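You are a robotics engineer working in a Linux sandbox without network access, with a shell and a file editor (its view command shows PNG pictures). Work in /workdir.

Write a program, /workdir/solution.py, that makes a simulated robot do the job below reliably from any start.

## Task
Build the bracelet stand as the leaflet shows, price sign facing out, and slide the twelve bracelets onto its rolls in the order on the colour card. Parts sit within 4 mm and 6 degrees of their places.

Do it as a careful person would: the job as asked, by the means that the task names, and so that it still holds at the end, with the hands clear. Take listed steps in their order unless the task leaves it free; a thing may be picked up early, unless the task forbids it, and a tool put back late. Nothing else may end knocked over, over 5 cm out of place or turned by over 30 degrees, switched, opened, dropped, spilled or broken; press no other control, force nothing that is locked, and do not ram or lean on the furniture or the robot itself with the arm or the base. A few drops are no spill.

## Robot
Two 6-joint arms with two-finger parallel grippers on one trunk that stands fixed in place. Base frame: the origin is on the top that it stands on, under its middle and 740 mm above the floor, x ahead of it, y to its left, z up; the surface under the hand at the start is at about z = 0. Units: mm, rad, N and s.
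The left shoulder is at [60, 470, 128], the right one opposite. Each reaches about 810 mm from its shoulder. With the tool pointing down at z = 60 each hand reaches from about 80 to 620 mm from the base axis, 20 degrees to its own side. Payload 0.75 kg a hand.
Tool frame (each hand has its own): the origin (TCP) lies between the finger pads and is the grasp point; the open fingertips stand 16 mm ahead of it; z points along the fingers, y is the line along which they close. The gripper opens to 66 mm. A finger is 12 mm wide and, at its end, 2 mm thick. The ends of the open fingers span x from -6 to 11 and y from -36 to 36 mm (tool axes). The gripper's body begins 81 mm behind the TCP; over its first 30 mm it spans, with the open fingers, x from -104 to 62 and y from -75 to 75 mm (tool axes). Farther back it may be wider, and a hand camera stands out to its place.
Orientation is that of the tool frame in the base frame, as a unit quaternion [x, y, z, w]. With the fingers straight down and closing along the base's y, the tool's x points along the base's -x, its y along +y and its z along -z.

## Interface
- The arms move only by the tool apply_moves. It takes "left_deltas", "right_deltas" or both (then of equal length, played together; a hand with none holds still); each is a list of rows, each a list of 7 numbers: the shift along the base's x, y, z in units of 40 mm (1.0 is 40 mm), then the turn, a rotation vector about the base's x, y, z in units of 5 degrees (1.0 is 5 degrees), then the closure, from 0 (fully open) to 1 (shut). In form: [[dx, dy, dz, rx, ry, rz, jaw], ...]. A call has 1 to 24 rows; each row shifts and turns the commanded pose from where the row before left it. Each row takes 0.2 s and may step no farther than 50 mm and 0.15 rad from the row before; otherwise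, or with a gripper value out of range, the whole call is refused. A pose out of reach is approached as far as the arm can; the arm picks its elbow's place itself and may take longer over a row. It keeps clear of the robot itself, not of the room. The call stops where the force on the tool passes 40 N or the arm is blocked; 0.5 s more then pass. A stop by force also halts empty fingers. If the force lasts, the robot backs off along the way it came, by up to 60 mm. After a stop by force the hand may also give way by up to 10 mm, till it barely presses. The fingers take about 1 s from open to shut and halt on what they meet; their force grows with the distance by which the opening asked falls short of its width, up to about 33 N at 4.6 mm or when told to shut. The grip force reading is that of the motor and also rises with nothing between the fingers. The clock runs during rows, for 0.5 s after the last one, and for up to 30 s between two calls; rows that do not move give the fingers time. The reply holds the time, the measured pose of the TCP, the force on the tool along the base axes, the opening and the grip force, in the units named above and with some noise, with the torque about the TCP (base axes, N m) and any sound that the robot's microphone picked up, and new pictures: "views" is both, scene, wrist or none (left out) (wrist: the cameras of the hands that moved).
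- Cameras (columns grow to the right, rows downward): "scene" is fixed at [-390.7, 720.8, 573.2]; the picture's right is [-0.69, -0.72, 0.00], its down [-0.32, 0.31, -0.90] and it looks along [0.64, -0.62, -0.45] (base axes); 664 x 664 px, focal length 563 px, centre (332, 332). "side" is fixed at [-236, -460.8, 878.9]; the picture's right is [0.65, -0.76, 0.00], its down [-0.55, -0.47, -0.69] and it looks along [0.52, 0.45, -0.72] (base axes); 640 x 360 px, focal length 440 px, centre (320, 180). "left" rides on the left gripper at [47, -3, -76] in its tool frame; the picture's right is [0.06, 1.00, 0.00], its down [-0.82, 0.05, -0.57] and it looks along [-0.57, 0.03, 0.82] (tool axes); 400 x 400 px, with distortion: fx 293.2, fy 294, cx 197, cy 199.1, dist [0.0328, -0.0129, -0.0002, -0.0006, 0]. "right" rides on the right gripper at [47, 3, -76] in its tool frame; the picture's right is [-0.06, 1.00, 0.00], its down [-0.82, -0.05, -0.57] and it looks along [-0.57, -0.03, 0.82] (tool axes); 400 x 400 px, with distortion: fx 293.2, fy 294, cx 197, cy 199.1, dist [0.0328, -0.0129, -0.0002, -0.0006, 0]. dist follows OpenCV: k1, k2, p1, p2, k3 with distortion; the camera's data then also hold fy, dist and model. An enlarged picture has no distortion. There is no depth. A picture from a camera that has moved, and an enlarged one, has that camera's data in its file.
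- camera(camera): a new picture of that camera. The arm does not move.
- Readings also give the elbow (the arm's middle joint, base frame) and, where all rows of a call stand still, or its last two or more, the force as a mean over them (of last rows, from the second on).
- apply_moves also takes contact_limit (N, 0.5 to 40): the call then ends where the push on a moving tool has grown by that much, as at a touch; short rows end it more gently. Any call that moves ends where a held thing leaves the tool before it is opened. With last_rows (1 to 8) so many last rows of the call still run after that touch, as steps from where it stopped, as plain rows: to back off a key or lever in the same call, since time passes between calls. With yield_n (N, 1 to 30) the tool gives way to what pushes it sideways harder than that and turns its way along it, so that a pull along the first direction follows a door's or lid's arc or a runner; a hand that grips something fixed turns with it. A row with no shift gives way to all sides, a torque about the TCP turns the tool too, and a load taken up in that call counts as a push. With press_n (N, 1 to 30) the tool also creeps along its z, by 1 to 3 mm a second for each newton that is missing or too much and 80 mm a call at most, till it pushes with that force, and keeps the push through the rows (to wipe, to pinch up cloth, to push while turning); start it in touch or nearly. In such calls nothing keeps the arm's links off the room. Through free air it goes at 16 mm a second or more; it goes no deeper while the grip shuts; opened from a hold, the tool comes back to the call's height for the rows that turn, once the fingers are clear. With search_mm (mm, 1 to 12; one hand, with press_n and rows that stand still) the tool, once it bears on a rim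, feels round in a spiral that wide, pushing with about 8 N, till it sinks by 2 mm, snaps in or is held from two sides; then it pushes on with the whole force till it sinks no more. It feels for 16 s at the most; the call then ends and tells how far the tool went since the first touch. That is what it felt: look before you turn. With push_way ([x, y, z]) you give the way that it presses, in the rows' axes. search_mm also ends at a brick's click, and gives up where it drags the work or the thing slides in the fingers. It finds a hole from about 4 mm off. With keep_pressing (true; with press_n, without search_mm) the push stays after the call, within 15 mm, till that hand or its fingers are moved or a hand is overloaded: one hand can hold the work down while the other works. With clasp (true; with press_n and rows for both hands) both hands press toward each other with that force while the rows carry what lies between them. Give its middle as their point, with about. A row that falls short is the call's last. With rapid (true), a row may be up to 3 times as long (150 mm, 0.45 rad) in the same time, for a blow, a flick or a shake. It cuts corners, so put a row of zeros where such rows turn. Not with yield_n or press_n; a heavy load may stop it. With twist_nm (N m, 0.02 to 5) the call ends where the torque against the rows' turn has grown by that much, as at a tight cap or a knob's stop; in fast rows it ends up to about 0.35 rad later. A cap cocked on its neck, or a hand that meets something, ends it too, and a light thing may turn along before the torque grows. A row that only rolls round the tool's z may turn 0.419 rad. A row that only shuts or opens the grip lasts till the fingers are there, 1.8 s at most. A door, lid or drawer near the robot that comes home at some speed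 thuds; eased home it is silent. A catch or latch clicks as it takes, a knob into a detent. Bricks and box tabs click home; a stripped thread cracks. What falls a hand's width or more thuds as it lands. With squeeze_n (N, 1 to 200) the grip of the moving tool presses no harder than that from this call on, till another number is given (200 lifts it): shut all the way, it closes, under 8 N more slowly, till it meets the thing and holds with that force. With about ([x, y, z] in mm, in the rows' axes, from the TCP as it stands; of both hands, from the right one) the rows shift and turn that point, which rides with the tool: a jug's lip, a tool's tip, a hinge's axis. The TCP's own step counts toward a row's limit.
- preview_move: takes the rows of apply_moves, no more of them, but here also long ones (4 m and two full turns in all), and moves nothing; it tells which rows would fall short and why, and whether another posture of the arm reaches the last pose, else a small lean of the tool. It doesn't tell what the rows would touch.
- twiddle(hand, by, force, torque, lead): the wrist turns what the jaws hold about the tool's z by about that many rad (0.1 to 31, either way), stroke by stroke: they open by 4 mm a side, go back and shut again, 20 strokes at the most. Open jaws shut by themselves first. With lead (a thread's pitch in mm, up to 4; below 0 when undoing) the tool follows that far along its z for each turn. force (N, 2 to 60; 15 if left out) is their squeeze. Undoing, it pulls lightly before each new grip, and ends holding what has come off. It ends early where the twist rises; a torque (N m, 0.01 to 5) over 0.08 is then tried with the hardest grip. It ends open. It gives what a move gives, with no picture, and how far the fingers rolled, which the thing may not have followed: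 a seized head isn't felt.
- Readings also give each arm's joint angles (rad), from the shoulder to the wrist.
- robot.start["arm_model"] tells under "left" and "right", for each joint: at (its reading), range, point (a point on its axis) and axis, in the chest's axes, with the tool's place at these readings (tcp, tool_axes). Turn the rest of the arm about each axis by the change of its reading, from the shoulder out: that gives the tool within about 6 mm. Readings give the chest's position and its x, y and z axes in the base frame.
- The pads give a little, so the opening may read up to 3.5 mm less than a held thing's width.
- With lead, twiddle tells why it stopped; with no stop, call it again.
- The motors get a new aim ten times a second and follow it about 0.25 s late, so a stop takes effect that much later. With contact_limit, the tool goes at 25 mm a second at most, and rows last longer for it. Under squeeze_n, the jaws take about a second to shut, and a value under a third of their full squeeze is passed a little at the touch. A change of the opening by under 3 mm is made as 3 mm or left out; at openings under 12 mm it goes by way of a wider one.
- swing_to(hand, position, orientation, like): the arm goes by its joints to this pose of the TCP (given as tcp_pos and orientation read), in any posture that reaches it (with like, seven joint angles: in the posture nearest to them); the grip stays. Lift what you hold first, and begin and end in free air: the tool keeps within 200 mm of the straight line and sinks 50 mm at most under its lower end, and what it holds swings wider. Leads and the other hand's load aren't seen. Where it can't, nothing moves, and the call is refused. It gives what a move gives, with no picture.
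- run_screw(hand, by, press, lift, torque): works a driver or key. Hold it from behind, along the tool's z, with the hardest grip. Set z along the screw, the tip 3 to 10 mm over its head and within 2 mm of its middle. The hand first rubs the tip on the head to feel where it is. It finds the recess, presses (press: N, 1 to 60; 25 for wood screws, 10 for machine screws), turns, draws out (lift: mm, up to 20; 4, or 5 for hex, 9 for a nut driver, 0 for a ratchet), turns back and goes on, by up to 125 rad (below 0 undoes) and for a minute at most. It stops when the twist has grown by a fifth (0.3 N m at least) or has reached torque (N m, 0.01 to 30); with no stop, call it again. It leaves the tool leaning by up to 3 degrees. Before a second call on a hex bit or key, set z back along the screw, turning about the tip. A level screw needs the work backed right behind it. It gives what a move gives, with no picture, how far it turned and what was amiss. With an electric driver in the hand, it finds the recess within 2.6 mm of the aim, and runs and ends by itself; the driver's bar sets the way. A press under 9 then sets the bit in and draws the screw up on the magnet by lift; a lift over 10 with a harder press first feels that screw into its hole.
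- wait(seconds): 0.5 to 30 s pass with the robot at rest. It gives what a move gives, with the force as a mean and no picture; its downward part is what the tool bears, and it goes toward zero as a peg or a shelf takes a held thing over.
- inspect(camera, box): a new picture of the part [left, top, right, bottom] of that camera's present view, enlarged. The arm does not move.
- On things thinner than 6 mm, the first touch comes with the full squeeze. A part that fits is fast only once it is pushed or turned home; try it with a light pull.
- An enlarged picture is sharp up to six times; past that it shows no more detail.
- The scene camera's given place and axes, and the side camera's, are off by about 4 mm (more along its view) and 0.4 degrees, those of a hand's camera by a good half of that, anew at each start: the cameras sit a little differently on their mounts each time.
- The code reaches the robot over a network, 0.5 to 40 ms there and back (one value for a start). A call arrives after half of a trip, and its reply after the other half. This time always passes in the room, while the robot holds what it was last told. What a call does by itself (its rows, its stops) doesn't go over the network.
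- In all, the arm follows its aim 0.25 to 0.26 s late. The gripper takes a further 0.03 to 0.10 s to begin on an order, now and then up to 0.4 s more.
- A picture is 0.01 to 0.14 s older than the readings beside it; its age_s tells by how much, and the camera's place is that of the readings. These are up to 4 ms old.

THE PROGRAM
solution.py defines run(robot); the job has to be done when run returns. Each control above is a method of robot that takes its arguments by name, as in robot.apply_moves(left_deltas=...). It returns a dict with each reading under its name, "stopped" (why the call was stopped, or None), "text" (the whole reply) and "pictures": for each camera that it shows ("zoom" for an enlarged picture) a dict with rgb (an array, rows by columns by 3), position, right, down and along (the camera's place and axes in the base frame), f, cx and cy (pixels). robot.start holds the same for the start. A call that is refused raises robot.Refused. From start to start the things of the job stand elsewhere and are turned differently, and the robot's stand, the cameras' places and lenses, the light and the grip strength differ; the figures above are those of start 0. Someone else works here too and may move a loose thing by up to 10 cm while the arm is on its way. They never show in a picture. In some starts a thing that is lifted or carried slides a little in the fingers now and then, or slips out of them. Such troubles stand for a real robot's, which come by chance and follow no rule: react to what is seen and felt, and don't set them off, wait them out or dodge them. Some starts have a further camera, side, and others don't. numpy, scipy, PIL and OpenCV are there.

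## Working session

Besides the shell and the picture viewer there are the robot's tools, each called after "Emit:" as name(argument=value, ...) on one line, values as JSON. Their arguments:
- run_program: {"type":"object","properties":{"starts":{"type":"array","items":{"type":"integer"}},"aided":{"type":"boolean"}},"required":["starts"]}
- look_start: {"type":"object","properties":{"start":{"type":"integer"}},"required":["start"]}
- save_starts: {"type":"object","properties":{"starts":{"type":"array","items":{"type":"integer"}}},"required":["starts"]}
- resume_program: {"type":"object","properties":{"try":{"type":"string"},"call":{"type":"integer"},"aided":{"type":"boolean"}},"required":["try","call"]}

Start 0 reads:
clock: 0.0
left_tcp_pos: [367.0, 313.7, 221.2]
left_orientation: [0.001, 1.0, 0.004, -0.006]
left_ft_force: [0.0, 0.0, 0.1]
left_ft_torque: [0.01, 0.02, 0.02]
left_finger_gap: 66.0
left_gripper_force: 0.1
left_joint angles: [0.471, -0.038, 0.0, 1.641, 0.0, 1.555, 0.469]
left_elbow: [103.0, 447.9, 430.0]
right_tcp_pos: [340.5, -91.4, 219.7]
right_orientation: [-0.003, 1.0, -0.007, -0.005]
right_ft_force: [0.2, 1.1, -0.6]
right_ft_torque: [0.03, -0.02, 0.0]
right_finger_gap: 66.0
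right_gripper_force: 0.0
right_joint angles: [0.934, 0.424, 0.0, 1.005, 0.0, 1.731, 0.929]
right_elbow: [166.2, -327.0, 377.0]
chest position: [0.0, -0.3, 128.0]
chest axes: [[1.0, 0.0004, 0.0], [-0.0004, 1.0, 0.0], [0.0, 0.0, 1.0]]
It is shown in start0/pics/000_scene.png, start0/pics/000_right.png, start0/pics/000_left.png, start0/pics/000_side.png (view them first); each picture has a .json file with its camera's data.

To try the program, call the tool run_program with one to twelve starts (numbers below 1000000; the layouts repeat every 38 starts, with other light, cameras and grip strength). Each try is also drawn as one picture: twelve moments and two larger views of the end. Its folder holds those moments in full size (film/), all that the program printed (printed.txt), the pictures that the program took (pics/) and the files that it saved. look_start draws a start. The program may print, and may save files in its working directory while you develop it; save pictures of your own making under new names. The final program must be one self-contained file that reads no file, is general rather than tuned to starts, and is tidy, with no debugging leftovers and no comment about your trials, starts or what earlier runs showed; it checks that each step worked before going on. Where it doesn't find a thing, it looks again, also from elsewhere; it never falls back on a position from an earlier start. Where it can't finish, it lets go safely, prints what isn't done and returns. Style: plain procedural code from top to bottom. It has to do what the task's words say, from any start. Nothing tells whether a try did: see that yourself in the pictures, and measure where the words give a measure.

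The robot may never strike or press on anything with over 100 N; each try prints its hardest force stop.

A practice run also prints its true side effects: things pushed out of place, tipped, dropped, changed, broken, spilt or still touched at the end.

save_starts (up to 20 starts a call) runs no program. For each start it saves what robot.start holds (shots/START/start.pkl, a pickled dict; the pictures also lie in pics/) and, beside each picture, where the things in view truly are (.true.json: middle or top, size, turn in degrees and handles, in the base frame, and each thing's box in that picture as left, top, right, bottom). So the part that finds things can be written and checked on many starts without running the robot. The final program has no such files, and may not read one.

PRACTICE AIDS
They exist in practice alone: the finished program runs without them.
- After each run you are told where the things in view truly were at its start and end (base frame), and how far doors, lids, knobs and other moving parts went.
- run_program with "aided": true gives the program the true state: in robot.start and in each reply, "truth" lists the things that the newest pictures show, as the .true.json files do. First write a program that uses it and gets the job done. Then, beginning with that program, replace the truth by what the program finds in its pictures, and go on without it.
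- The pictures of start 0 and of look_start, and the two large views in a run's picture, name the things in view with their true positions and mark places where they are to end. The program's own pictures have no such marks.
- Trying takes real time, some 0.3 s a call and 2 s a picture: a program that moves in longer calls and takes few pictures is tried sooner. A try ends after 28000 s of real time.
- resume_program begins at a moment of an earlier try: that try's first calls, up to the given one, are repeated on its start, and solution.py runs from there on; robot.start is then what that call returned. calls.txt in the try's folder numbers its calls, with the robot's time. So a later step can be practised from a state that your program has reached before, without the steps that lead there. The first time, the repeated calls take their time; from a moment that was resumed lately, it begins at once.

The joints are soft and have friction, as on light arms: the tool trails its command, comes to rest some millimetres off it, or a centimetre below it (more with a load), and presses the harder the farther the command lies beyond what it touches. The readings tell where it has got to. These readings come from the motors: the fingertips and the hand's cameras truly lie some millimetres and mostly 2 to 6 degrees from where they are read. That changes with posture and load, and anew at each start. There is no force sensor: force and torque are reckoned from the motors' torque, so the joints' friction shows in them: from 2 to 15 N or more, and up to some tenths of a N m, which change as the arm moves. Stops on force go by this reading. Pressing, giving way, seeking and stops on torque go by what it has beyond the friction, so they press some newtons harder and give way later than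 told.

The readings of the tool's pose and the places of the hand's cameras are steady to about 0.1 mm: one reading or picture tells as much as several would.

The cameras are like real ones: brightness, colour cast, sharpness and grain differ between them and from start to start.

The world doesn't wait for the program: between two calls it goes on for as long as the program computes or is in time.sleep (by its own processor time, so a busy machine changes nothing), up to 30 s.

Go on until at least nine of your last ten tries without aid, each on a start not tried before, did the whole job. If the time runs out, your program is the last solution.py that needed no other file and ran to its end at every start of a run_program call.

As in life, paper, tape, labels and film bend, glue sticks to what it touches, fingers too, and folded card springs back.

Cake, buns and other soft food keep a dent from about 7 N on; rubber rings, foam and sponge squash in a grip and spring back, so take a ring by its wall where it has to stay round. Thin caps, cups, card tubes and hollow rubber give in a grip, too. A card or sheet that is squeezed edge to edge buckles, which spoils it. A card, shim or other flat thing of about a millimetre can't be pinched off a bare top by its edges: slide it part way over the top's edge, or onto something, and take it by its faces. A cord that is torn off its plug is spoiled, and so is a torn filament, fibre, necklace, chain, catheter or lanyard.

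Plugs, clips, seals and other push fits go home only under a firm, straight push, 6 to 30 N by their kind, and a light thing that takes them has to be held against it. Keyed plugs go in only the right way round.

```bash
cd /workdir; ls -laR . | head -50; cat start0/pics/*.json | head -200; nproc; free -g; python3 -V
```

```text
.:
total 16
drwxr-xr-x  4 agent agent 4096 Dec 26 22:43 .
drwxr-xr-x 22 root  root  4096 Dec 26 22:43 ..
drwxr-xr-x  2 agent agent 4096 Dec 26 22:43 pics
drwxr-xr-x  3 agent agent 4096 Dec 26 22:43 start0

./pics:
total 8
drwxr-xr-x 2 agent agent 4096 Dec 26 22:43 .
drwxr-xr-x 4 agent agent 4096 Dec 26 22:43 ..

./start0:
total 12
drwxr-xr-x 3 agent agent 4096 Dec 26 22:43 .
drwxr-xr-x 4 agent agent 4096 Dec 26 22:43 ..
drwxr-xr-x 2 agent agent 4096 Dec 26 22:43 pics

./start0/pics:
total 1420
drwxr-xr-x 2 agent agent   4096 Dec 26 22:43 .
drwxr-xr-x 3 agent agent   4096 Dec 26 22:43 ..
-rw-r--r-- 1 agent agent    273 Jan  1  1970 000_left.json
-rw-r--r-- 1 agent agent 203170 Jan  1  1970 000_left.png
-rw-r--r-- 1 agent agent    276 Jan  1  1970 000_right.json
-rw-r--r-- 1 agent agent 200147 Jan  1  1970 000_right.png
-rw-r--r-- 1 agent agent    195 Jan  1  1970 000_scene.json
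-rw-r--r-- 1 agent agent 635910 Jan  1  1970 000_scene.png
-rw-r--r-- 1 agent agent    197 Jan  1  1970 000_side.json
-rw-r--r-- 1 agent agent 382564 Jan  1  1970 000_side.png
{"position": [320.6, 310.4, 296.7], "right": [-0.0573, 0.9983, 0.0082], "down": [0.8238, 0.0427, 0.5653], "along": [0.564, 0.0391, -0.8249], "f": 293.2, "cx": 197.0, "cy": 199.1, "fy": 294.0, "dist": [0.0328, -0.0129, -0.0002, -0.0006, 0], "model": "radial", "age_s": 0.05}{"position": [294.7, -87.6, 295.2], "right": [0.0556, 0.9984, -0.0148], "down": [0.8224, -0.0374, 0.5677], "along": [0.5662, -0.0437, -0.8231], "f": 293.2, "cx": 197.0, "cy": 199.1, "fy": 294.0, "dist": [0.0328, -0.0129, -0.0002, -0.0006, 0], "model": "radial", "age_s": 0.03}{"position": [-390.7, 720.8, 573.2], "right": [-0.6948, -0.7192, 0.0], "down": [-0.3208, 0.3099, -0.895], "along": [0.6437, -0.6219, -0.446], "f": 563.2, "cx": 332.0, "cy": 332.0, "age_s": 0.032}{"position": [-236.0, -460.8, 878.9], "right": [0.6547, -0.7559, 0.0], "down": [-0.5459, -0.4728, -0.6917], "along": [0.5229, 0.4528, -0.7222], "f": 440.3, "cx": 320.0, "cy": 180.0, "age_s": 0.025}2
               total        used        free      shared  buff/cache   available
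Mem:               3           0           3           0           0           3
Swap:              0           0           0
Python 3.13.15
```

View /workdir/start0/pics/000_scene.png

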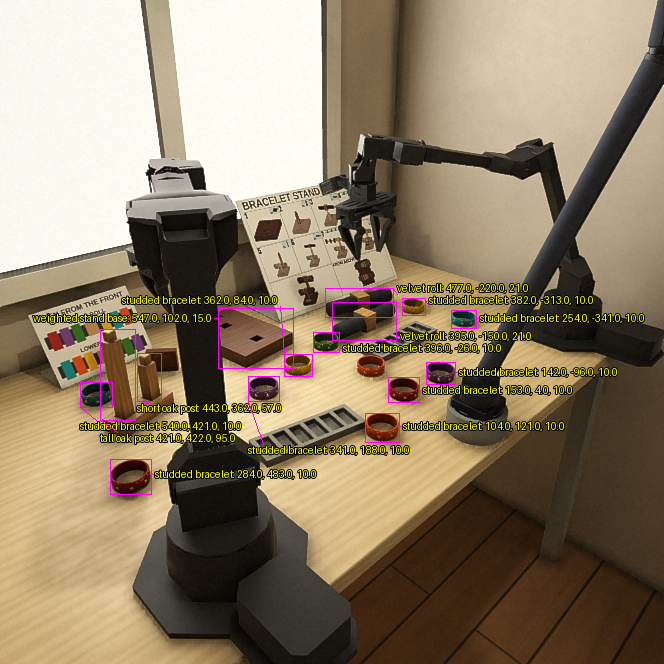

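View /workdir/start0/pics/000_side.png

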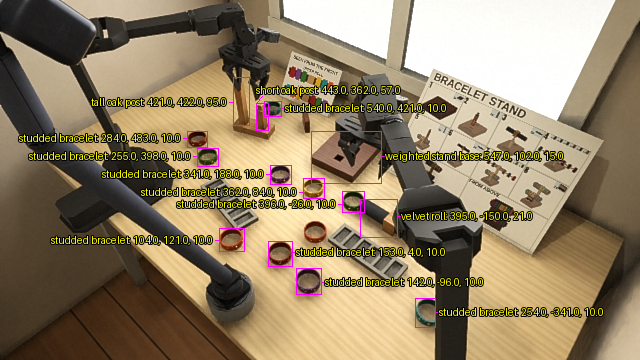

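View /workdir/start0/pics/000_left.png

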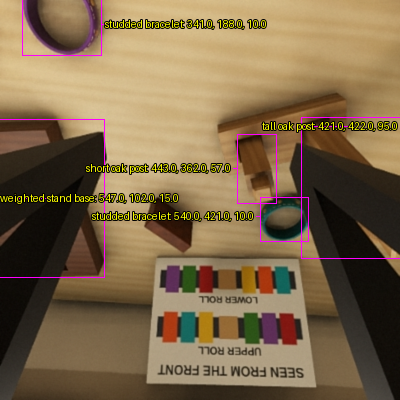

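View /workdir/start0/pics/000_right.png

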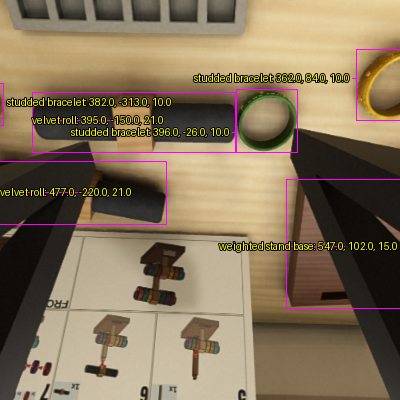

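Emit:
save_starts(starts=[0,1,2,3,4,5,6,7,8,9,10,11,12,13,14,15,16,17,18,19])

```text
shots/0: start.pkl, pics/000_scene.true.json, pics/000_right.true.json, pics/000_left.true.json, pics/000_side.true.json
shots/1: start.pkl, pics/000_scene.true.json, pics/000_right.true.json, pics/000_left.true.json, pics/000_side.true.json
shots/2: start.pkl, pics/000_scene.true.json, pics/000_right.true.json, pics/000_left.true.json, pics/000_side.true.json
shots/3: start.pkl, pics/000_scene.true.json, pics/000_right.true.json, pics/000_left.true.json, pics/000_side.true.json
shots/4: start.pkl, pics/000_scene.true.json, pics/000_right.true.json, pics/000_left.true.json, pics/000_side.true.json
shots/5: start.pkl, pics/000_scene.true.json, pics/000_right.true.json, pics/000_left.true.json, pics/000_side.true.json
shots/6: start.pkl, pics/000_scene.true.json, pics/000_right.true.json, pics/000_left.true.json, pics/000_side.true.json
shots/7: start.pkl, pics/000_scene.true.json, pics/000_right.true.json, pics/000_left.true.json, pics/000_side.true.json
shots/8: start.pkl, pics/000_scene.true.json, pics/000_right.true.json, pics/000_left.true.json, pics/000_side.true.json
shots/9: start.pkl, pics/000_scene.true.json, pics/000_right.true.json, pics/000_left.true.json, pics/000_side.true.json
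shots/10: start.pkl, pics/000_scene.true.json, pics/000_right.true.json, pics/000_left.true.json, pics/000_side.true.json
shots/11: start.pkl, pics/000_scene.true.json, pics/000_right.true.json, pics/000_left.true.json, pics/000_side.true.json
shots/12: start.pkl, pics/000_scene.true.json, pics/000_right.true.json, pics/000_left.true.json, pics/000_side.true.json
shots/13: start.pkl, pics/000_scene.true.json, pics/000_right.true.json, pics/000_left.true.json, pics/000_side.true.json
shots/14: start.pkl, pics/000_scene.true.json, pics/000_right.true.json, pics/000_left.true.json, pics/000_side.true.json
shots/15: start.pkl, pics/000_scene.true.json, pics/000_right.true.json, pics/000_left.true.json, pics/000_side.true.json
shots/16: start.pkl, pics/000_scene.true.json, pics/000_right.true.json, pics/000_left.true.json, pics/000_side.true.json
shots/17: start.pkl, pics/000_scene.true.json, pics/000_right.true.json, pics/000_left.true.json, pics/000_side.true.json
shots/18: start.pkl, pics/000_scene.true.json, pics/000_right.true.json, pics/000_left.true.json, pics/000_side.true.json
shots/19: start.pkl, pics/000_scene.true.json, pics/000_right.true.json, pics/000_left.true.json, pics/000_side.true.json
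```

```bash
cd /workdir; cat > solution.py <<'EOF'
import numpy as np, pickle
def run(robot):
    s = robot.start
    print({k:(v if k not in ('pictures',) else list(v)) for k,v in s.items()})
    print([m for m in dir(robot) if not m.startswith('_')])
    r = robot.inspect(camera='scene', box=[230,170,410,330])
    print(r['text'])
    r = robot.inspect(camera='side', box=[390,60,610,260])
    r = robot.inspect(camera='right', box=[20,220,280,400])
    r = robot.inspect(camera='scene', box=[20,270,190,440])
    r = robot.inspect(camera='scene', box=[210,270,440,400])
    r = robot.inspect(camera='left', box=[120,80,360,400])
    print(r['text'])
    print({k:v for k,v in r['pictures']['zoom'].items() if k!='rgb'})
EOF
```

```text
(no output)
```

Emit:
run_program(starts=[0], aided=true)

```text
start 0: the program ran to its end; ended at 0 s after 6 calls; force stops 0; side effects: none; picture: runs/002_start0/film.png
truly, at the start (base frame, mm): weighted stand base middle [547.0, 102.0, 15.0], turned 96.0 degrees; short oak post middle [443.0, 362.0, 57.0], turned -71.0 degrees; velvet roll middle [395.0, -150.0, 21.0], turned -90.0 degrees; studded bracelet middle [540.0, 421.0, 10.0], turned -75.0 degrees; studded bracelet middle [104.0, 121.0, 10.0], turned -16.0 degrees; studded bracelet middle [362.0, 84.0, 10.0], turned -116.0 degrees; studded bracelet middle [153.0, 4.0, 10.0], turned 39.0 degrees; studded bracelet middle [396.0, -26.0, 10.0], turned 106.0 degrees; studded bracelet middle [142.0, -96.0, 10.0], turned -134.0 degrees; tall oak post middle [421.0, 422.0, 95.0], turned -71.0 degrees; velvet roll middle [477.0, -220.0, 21.0], turned -102.0 degrees; studded bracelet middle [284.0, 483.0, 10.0], turned 23.0 degrees; studded bracelet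 middle [341.0, 188.0, 10.0], turned 167.0 degrees; studded bracelet middle [255.0, 398.0, 10.0], turned -154.0 degrees; studded bracelet middle [382.0, -313.0, 10.0], turned -17.0 degrees; studded bracelet middle [254.0, -341.0, 10.0], turned 165.0 degrees
truly, at the end (base frame, mm): weighted stand base middle [547.0, 102.0, 15.0], turned 96.0 degrees; short oak post middle [443.0, 362.0, 57.0], turned -71.0 degrees; velvet roll middle [395.0, -150.0, 21.0], turned -90.0 degrees; studded bracelet middle [540.0, 421.0, 10.0], turned -75.0 degrees; studded bracelet middle [104.0, 121.0, 10.0], turned -16.0 degrees; studded bracelet middle [362.0, 84.0, 10.0], turned -116.0 degrees; studded bracelet middle [153.0, 4.0, 10.0], turned 39.0 degrees; studded bracelet middle [396.0, -26.0, 10.0], turned 106.0 degrees; studded bracelet middle [142.0, -96.0, 10.0], turned -134.0 degrees; tall oak post middle [421.0, 422.0, 95.0], turned -71.0 degrees; velvet roll middle [477.0, -220.0, 21.0], turned -102.0 degrees; studded bracelet middle [284.0, 483.0, 10.0], turned 23.0 degrees; studded bracelet middle [341.0, 188.0, 10.0], turned 167.0 degrees; studded bracelet middle [255.0, 398.0, 10.0], turned -154.0 degrees; studded bracelet middle [382.0, -313.0, 10.0], turned -17.0 degrees; studded bracelet middle [254.0, -341.0, 10.0], turned 165.0 degrees
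z': [0.0, 20.0]}, {'name': 'studded bracelet', 'centre': [341.0, 188.0, 10.0], 'size': [20.0, 55.0, 55.0], 'yaw': 167.0, 'tilt': 90, 'foot_top_z': [0.0, 20.0]}, {'name': 'studded bracelet', 'centre': [255.0, 398.0, 10.0], 'size': [20.0, 55.0, 55.0], 'yaw': -154.0, 'tilt': 90, 'foot_top_z': [0.0, 20.0]}, {'name': 'studded bracelet', 'centre': [382.0, -313.0, 10.0], 'size': [20.0, 55.0, 55.0], 'yaw': -17.0, 'tilt': 90, 'foot_top_z': [0.0, 20.0]}, {'name': 'studded bracelet', 'centre': [254.0, -341.0, 10.0], 'size': [20.0, 55.0, 55.0], 'yaw': 165.0, 'tilt': 90, 'foot_top_z': [0.0, 20.0]}], 'pictures': ['scene', 'right', 'left', 'side'], 'arm_model': {'left': {'at': [0.47194, -0.0384, 0.0, 1.63991, -0.0007, 1.55579, 0.46897], 'range': [[-3.05433, 3.05433], [-1.81514, 1.22173], [0.0, 0.0], [0.03491, 3.10669], [-3.05433, 3.05433], [-1.8326, 2.19911], [-3.05433, 3.05433]], 'point': [[60.0, 470.0, -48.0], [60.0, 470.0, 0.0], [60.0, 470.0, 0.0], [102.7, 448.2, 302.1], [280.8, 357.3, 296.0], [369.8, 311.8, 292.9], [368.4, 312.7, 188.2]], 'axis': [[0.0, 0.0, -1.0], [0.4547, 0.8907, 0.0], [0.0, 0.0, 0.0], [0.4547, 0.8907, 0.0], [-0.8902, 0.4545, 0.0307], [0.4547, 0.8906, 0.0007], [0.0136, -0.0078, 0.9999]], 'slides': [False, False, False, False, False, False, False], 'tcp': [367.2, 313.4, 93.2], 'tool_axes': [[-0.9999, 0.0022, 0.0129], [0.0023, 1.0, 0.0077], [-0.0129, 0.0078, -0.9999]]}, 'right': {'at': [0.93305, 0.42394, 0.0, 1.00444, 0.00052, 1.73119, 0.92782], 'range': [[-3.05433, 3.05433], [-1.81514, 1.22173], [0.0, 0.0], [0.03491, 3.10669], [-3.05433, 3.05433], [-1.8326, 2.19911], [-3.05433, 3.05433]], 'point': [[60.0, -470.0, -48.0], [60.0, -470.0, 0.0], [60.0, -470.0, 0.0], [165.8, -327.2, 249.0], [283.7, -168.2, 277.3], [342.6, -88.6, 291.5], [341.4, -90.1, 186.8]], 'axis':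 [[0.0, 0.0, 1.0], [-0.8034, 0.5954, 0.0], [0.0, 0.0, 0.0], [-0.8034, 0.5954, 0.0], [0.5894, 0.7953, 0.1419], [-0.8035, 0.5954, 0.0006], [-0.0113, -0.0142, -0.9998]], 'slides': [False, False, False, False, False, False, False], 'tcp': [340.5, -91.5, 91.8], 'tool_axes': [[-0.9999, -0.0044, 0.0105], [-0.0045, 0.9999, -0.0142], [-0.0105, -0.0142, -0.9998]]}}}
['Refused', 'start']
3.69 times; it has an f, cx and cy of its own
1.27 times; it has an f, cx and cy of its own
{'position': array([320.7, 310.3, 296.7]), 'right': array([-0.0569,  0.9983,  0.0082]), 'down': array([0.8238, 0.0423, 0.5653]), 'along': array([ 0.564 ,  0.0389, -0.8249]), 'f': 371.0, 'cx': 146.2, 'cy': 149.4, 'age_s': 0.036}
```

```bash
cd /workdir; ls -R runs | head -40; cat runs/002_start0/printed.txt | head -c 5000; echo; cat runs/002_start0/calls.txt; cat shots/0/pics/000_scene.true.json
```

```text
runs:
002_start0

runs/002_start0:
calls.txt
film
film.png
pics
printed.txt
solution.py

runs/002_start0/film:
00_0s.png
01_0s.png
02_0s.png
03_0s.png
04_0s.png
05_0s.png
06_0s.png
07_0s.png
08_0s.png
09_0s.png
10_0s.png
11_0s.png

runs/002_start0/pics:
000_left.json
000_left.png
000_right.json
000_right.png
000_scene.json
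000_scene.png
000_side.json
000_side.png
001_zoom.json
001_zoom.png
002_zoom.json
002_zoom.png
003_zoom.json
003_zoom.png
{'stopped': None, 'text': 'clock: 0.0\nleft_tcp_pos: [367.0, 313.7, 221.2]\nleft_orientation: [0.001, 1.0, 0.004, -0.006]\nleft_ft_force: [0.0, 0.0, 0.1]\nleft_ft_torque: [0.01, 0.02, 0.02]\nleft_finger_gap: 66.0\nleft_gripper_force: 0.1\nleft_joint angles: [0.471, -0.038, 0.0, 1.641, 0.0, 1.555, 0.469]\nleft_elbow: [103.0, 447.9, 430.0]\nright_tcp_pos: [340.5, -91.4, 219.7]\nright_orientation: [-0.003, 1.0, -0.007, -0.005]\nright_ft_force: [0.2, 1.1, -0.6]\nright_ft_torque: [0.03, -0.02, 0.0]\nright_finger_gap: 66.0\nright_gripper_force: 0.0\nright_joint angles: [0.934, 0.424, 0.0, 1.005, 0.0, 1.731, 0.929]\nright_elbow: [166.2, -327.0, 377.0]\nchest position: [0.0, -0.3, 128.0]\nchest axes: [[1.0, 0.0004, 0.0], [-0.0004, 1.0, 0.0], [0.0, 0.0, 1.0]]', 'clock': 0.0, 'left_tcp_pos': [367.0, 313.7, 221.2], 'left_orientation': [0.001, 1.0, 0.004, -0.006], 'left_ft_force': [0.0, 0.0, 0.1], 'left_ft_torque': [0.01, 0.02, 0.02], 'left_finger_gap': 66.0, 'left_gripper_force': 0.1, 'left_joint angles': [0.471, -0.038, 0.0, 1.641, 0.0, 1.555, 0.469], 'left_elbow': [103.0, 447.9, 430.0], 'right_tcp_pos': [340.5, -91.4, 219.7], 'right_orientation': [-0.003, 1.0, -0.007, -0.005], 'right_ft_force': [0.2, 1.1, -0.6], 'right_ft_torque': [0.03, -0.02, 0.0], 'right_finger_gap': 66.0, 'right_gripper_force': 0.0, 'right_joint angles': [0.934, 0.424, 0.0, 1.005, 0.0, 1.731, 0.929], 'right_elbow': [166.2, -327.0, 377.0], 'chest position': [0.0, -0.3, 128.0], 'chest axes': [[1.0, 0.0004, 0.0], [-0.0004, 1.0, 0.0], [0.0, 0.0, 1.0]], 'truth': [{'name': 'weighted stand base', 'centre': [547.0, 102.0, 15.0], 'size': [140.0, 210.0, 30.0], 'yaw': 96.0, 'tilt': 0, 'foot_top_z': [0.0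, 30.0]}, {'name': 'short oak post', 'centre': [443.0, 362.0, 57.0], 'size': [22.0, 22.0, 102.0], 'yaw': -71.0, 'tilt': 0, 'foot_top_z': [6.0, 108.0]}, {'name': 'velvet roll', 'centre': [395.0, -150.0, 21.0], 'size': [184.0, 42.0, 42.0], 'yaw': -90.0, 'tilt': 0, 'foot_top_z': [0.0, 42.0]}, {'name': 'studded bracelet', 'centre': [540.0, 421.0, 10.0], 'size': [20.0, 55.0, 55.0], 'yaw': -75.0, 'tilt': 90, 'foot_top_z': [0.0, 20.0]}, {'name': 'studded bracelet', 'centre': [104.0, 121.0, 10.0], 'size': [20.0, 55.0, 55.0], 'yaw': -16.0, 'tilt': 90, 'foot_top_z': [0.0, 20.0]}, {'name': 'studded bracelet', 'centre': [362.0, 84.0, 10.0], 'size': [20.0, 55.0, 55.0], 'yaw': -116.0, 'tilt': 90, 'foot_top_z': [0.0, 20.0]}, {'name': 'studded bracelet', 'centre': [153.0, 4.0, 10.0], 'size': [20.0, 55.0, 55.0], 'yaw': 39.0, 'tilt': 90, 'foot_top_z': [0.0, 20.0]}, {'name': 'studded bracelet', 'centre': [396.0, -26.0, 10.0], 'size': [20.0, 55.0, 55.0], 'yaw': 106.0, 'tilt': 90, 'foot_top_z': [0.0, 20.0]}, {'name': 'studded bracelet', 'centre': [142.0, -96.0, 10.0], 'size': [20.0, 55.0, 55.0], 'yaw': -134.0, 'tilt': 90, 'foot_top_z': [0.0, 20.0]}, {'name': 'tall oak post', 'centre': [421.0, 422.0, 95.0], 'size': [22.0, 22.0, 177.0], 'yaw': -71.0, 'tilt': 0, 'foot_top_z': [6.0, 183.0]}, {'name': 'velvet roll', 'centre': [477.0, -220.0, 21.0], 'size': [184.0, 42.0, 42.0], 'yaw': -102.0, 'tilt': 0, 'foot_top_z': [0.0, 42.0]}, {'name': 'studded bracelet', 'centre': [284.0, 483.0, 10.0], 'size': [20.0, 55.0, 55.0], 'yaw': 23.0, 'tilt': 90, 'foot_top_z': [0.0, 20.0]}, {'name': 'studded bracelet', 'centre': [341.0, 188.0, 10.0], 'size': [20.0, 55.0, 55.0], 'yaw': 167.0, 'tilt': 90, 'foot_top_z': [0.0, 20.0]}, {'name': 'studded bracelet', 'centre': [255.0, 398.0, 10.0], 'size': [20.0, 55.0, 55.0],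 'yaw': -154.0, 'tilt': 90, 'foot_top_z': [0.0, 20.0]}, {'name': 'studded bracelet', 'centre': [382.0, -313.0, 10.0], 'size': [20.0, 55.0, 55.0], 'yaw': -17.0, 'tilt': 90, 'foot_top_z': [0.0, 20.0]}, {'name': 'studded bracelet', 'centre': [254.0, -341.0, 10.0], 'size': [20.0, 55.0, 55.0], 'yaw': 165.0, 'tilt': 90, 'foot_top_z': [0.0, 20.0]}], 'pictures': ['scene', 'right', 'left', 'side'], 'arm_model': {'left': {'at': [0.47194, -0.0384, 0.0, 1.63991, -0.0007, 1.55579, 0.46897], 'range': [[-3.05433, 3.05433], [-1.81514, 1.22173], [0.0, 0.0], [0.03491, 3.10669], [-3.05433, 3.05433], [-1.8326, 2.19911], [-3.05433, 3.05433]], 'point': [[60.0, 470.0, -48.0], [60.0, 470.0, 0.0], [60.0, 470.0, 0.0], [102.7, 448.2, 302.1], [280.8, 357.3, 296.0], [369.8, 311.8, 292.9], [368.4, 312.7, 188.2]], 'axis': [[0.0, 0.0, -1.0], [0.4547, 0.8907, 0.0], [0.0, 0.0, 0.0], [0.4547, 0.8907, 0.0], [-0.8902, 0.4545, 0.0307], [0.4547, 0.8906, 0.0007], [0.0136, -0.0078, 0.9999]], 'slides': [False, False, False, False, False, False, False], 'tcp': [367.2, 313.4, 93.2], 'tool_axes': [[-0.9999, 0.0022, 0.0129], [0.0023, 1.0, 0.0077], [-0.0129, 0.0078, -0.9999]]}, 'right': {'at': [0.93305, 0.42394, 0.0, 1.00444, 0.00052, 1.73119, 0.92782], 'range': [[-3.05433, 3.05433], [-1.81514, 1.22173], [0.0, 0.0], [0.03491, 3.10669], [-3.05433, 3.05433], [-1.8326, 2.19911], [-3.05433, 3.05433]], 'point': [[60.0, -470.0, -48.0], [60.0, -470.0, 0.0], [60.0, -470.0, 0.0], [165.8, -327.2, 249.0], [283.7, -168.2, 277.3], [342.6, -88.6, 291.5
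1 0.0 s inspect
2 0.1 s inspect
3 0.1 s inspect
4 0.1 s inspect
5 0.1 s inspect
6 0.1 s inspect
{"time_s": 0.0, "things": [{"name": "weighted stand base", "centre": [547.0, 102.0, 15.0], "size": [140.0, 210.0, 30.0], "yaw": 96.0, "tilt": 0, "foot_top_z": [0.0, 30.0], "box": [218, 308, 293, 368]}, {"name": "short oak post", "centre": [443.0, 362.0, 57.0], "size": [22.0, 22.0, 102.0], "yaw": -71.0, "tilt": 0, "foot_top_z": [6.0, 108.0], "box": [137, 353, 161, 401]}, {"name": "velvet roll", "centre": [395.0, -150.0, 21.0], "size": [184.0, 42.0, 42.0], "yaw": -90.0, "tilt": 0, "foot_top_z": [0.0, 42.0], "box": [332, 302, 396, 340]}, {"name": "studded bracelet", "centre": [540.0, 421.0, 10.0], "size": [20.0, 55.0, 55.0], "yaw": -75.0, "tilt": 90, "foot_top_z": [0.0, 20.0], "box": [80, 382, 112, 407]}, {"name": "studded bracelet", "centre": [104.0, 121.0, 10.0], "size": [20.0, 55.0, 55.0], "yaw": -16.0, "tilt": 90, "foot_top_z": [0.0, 20.0], "box": [365, 413, 399, 442]}, {"name": "studded bracelet", "centre": [362.0, 84.0, 10.0], "size": [20.0, 55.0, 55.0], "yaw": -116.0, "tilt": 90, "foot_top_z": [0.0, 20.0], "box": [284, 354, 312, 376]}, {"name": "studded bracelet", "centre": [153.0, 4.0, 10.0], "size": [20.0, 55.0, 55.0], "yaw": 39.0, "tilt": 90, "foot_top_z": [0.0, 20.0], "box": [388, 377, 419, 402]}, {"name": "studded bracelet", "centre": [396.0, -26.0, 10.0], "size": [20.0, 55.0, 55.0], "yaw": 106.0, "tilt": 90, "foot_top_z": [0.0, 20.0], "box": [313, 332, 339, 352]}, {"name": "studded bracelet", "centre": [142.0, -96.0, 10.0], "size": [20.0, 55.0, 55.0], "yaw": -134.0, "tilt": 90, "foot_top_z": [0.0, 20.0], "box": [426, 362, 455, 384]}, {"name": "tall oak post", "centre": [421.0, 422.0, 95.0], "size": [22.0, 22.0, 177.0], "yaw": -71.0, "tilt": 0, "foot_top_z": [6.0, 183.0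], "box": [100, 329, 135, 420]}, {"name": "velvet roll", "centre": [477.0, -220.0, 21.0], "size": [184.0, 42.0, 42.0], "yaw": -102.0, "tilt": 0, "foot_top_z": [0.0, 42.0], "box": [325, 288, 393, 317]}, {"name": "studded bracelet", "centre": [284.0, 483.0, 10.0], "size": [20.0, 55.0, 55.0], "yaw": 23.0, "tilt": 90, "foot_top_z": [0.0, 20.0], "box": [110, 459, 151, 494]}, {"name": "studded bracelet", "centre": [341.0, 188.0, 10.0], "size": [20.0, 55.0, 55.0], "yaw": 167.0, "tilt": 90, "foot_top_z": [0.0, 20.0], "box": [248, 376, 279, 401]}, {"name": "studded bracelet", "centre": [255.0, 398.0, 10.0], "size": [20.0, 55.0, 55.0], "yaw": -154.0, "tilt": 90, "foot_top_z": [0.0, 20.0]}, {"name": "studded bracelet", "centre": [382.0, -313.0, 10.0], "size": [20.0, 55.0, 55.0], "yaw": -17.0, "tilt": 90, "foot_top_z": [0.0, 20.0], "box": [402, 298, 425, 315]}, {"name": "studded bracelet", "centre": [254.0, -341.0, 10.0], "size": [20.0, 55.0, 55.0], "yaw": 165.0, "tilt": 90, "foot_top_z": [0.0, 20.0], "box": [451, 310, 476, 328]}]}
```

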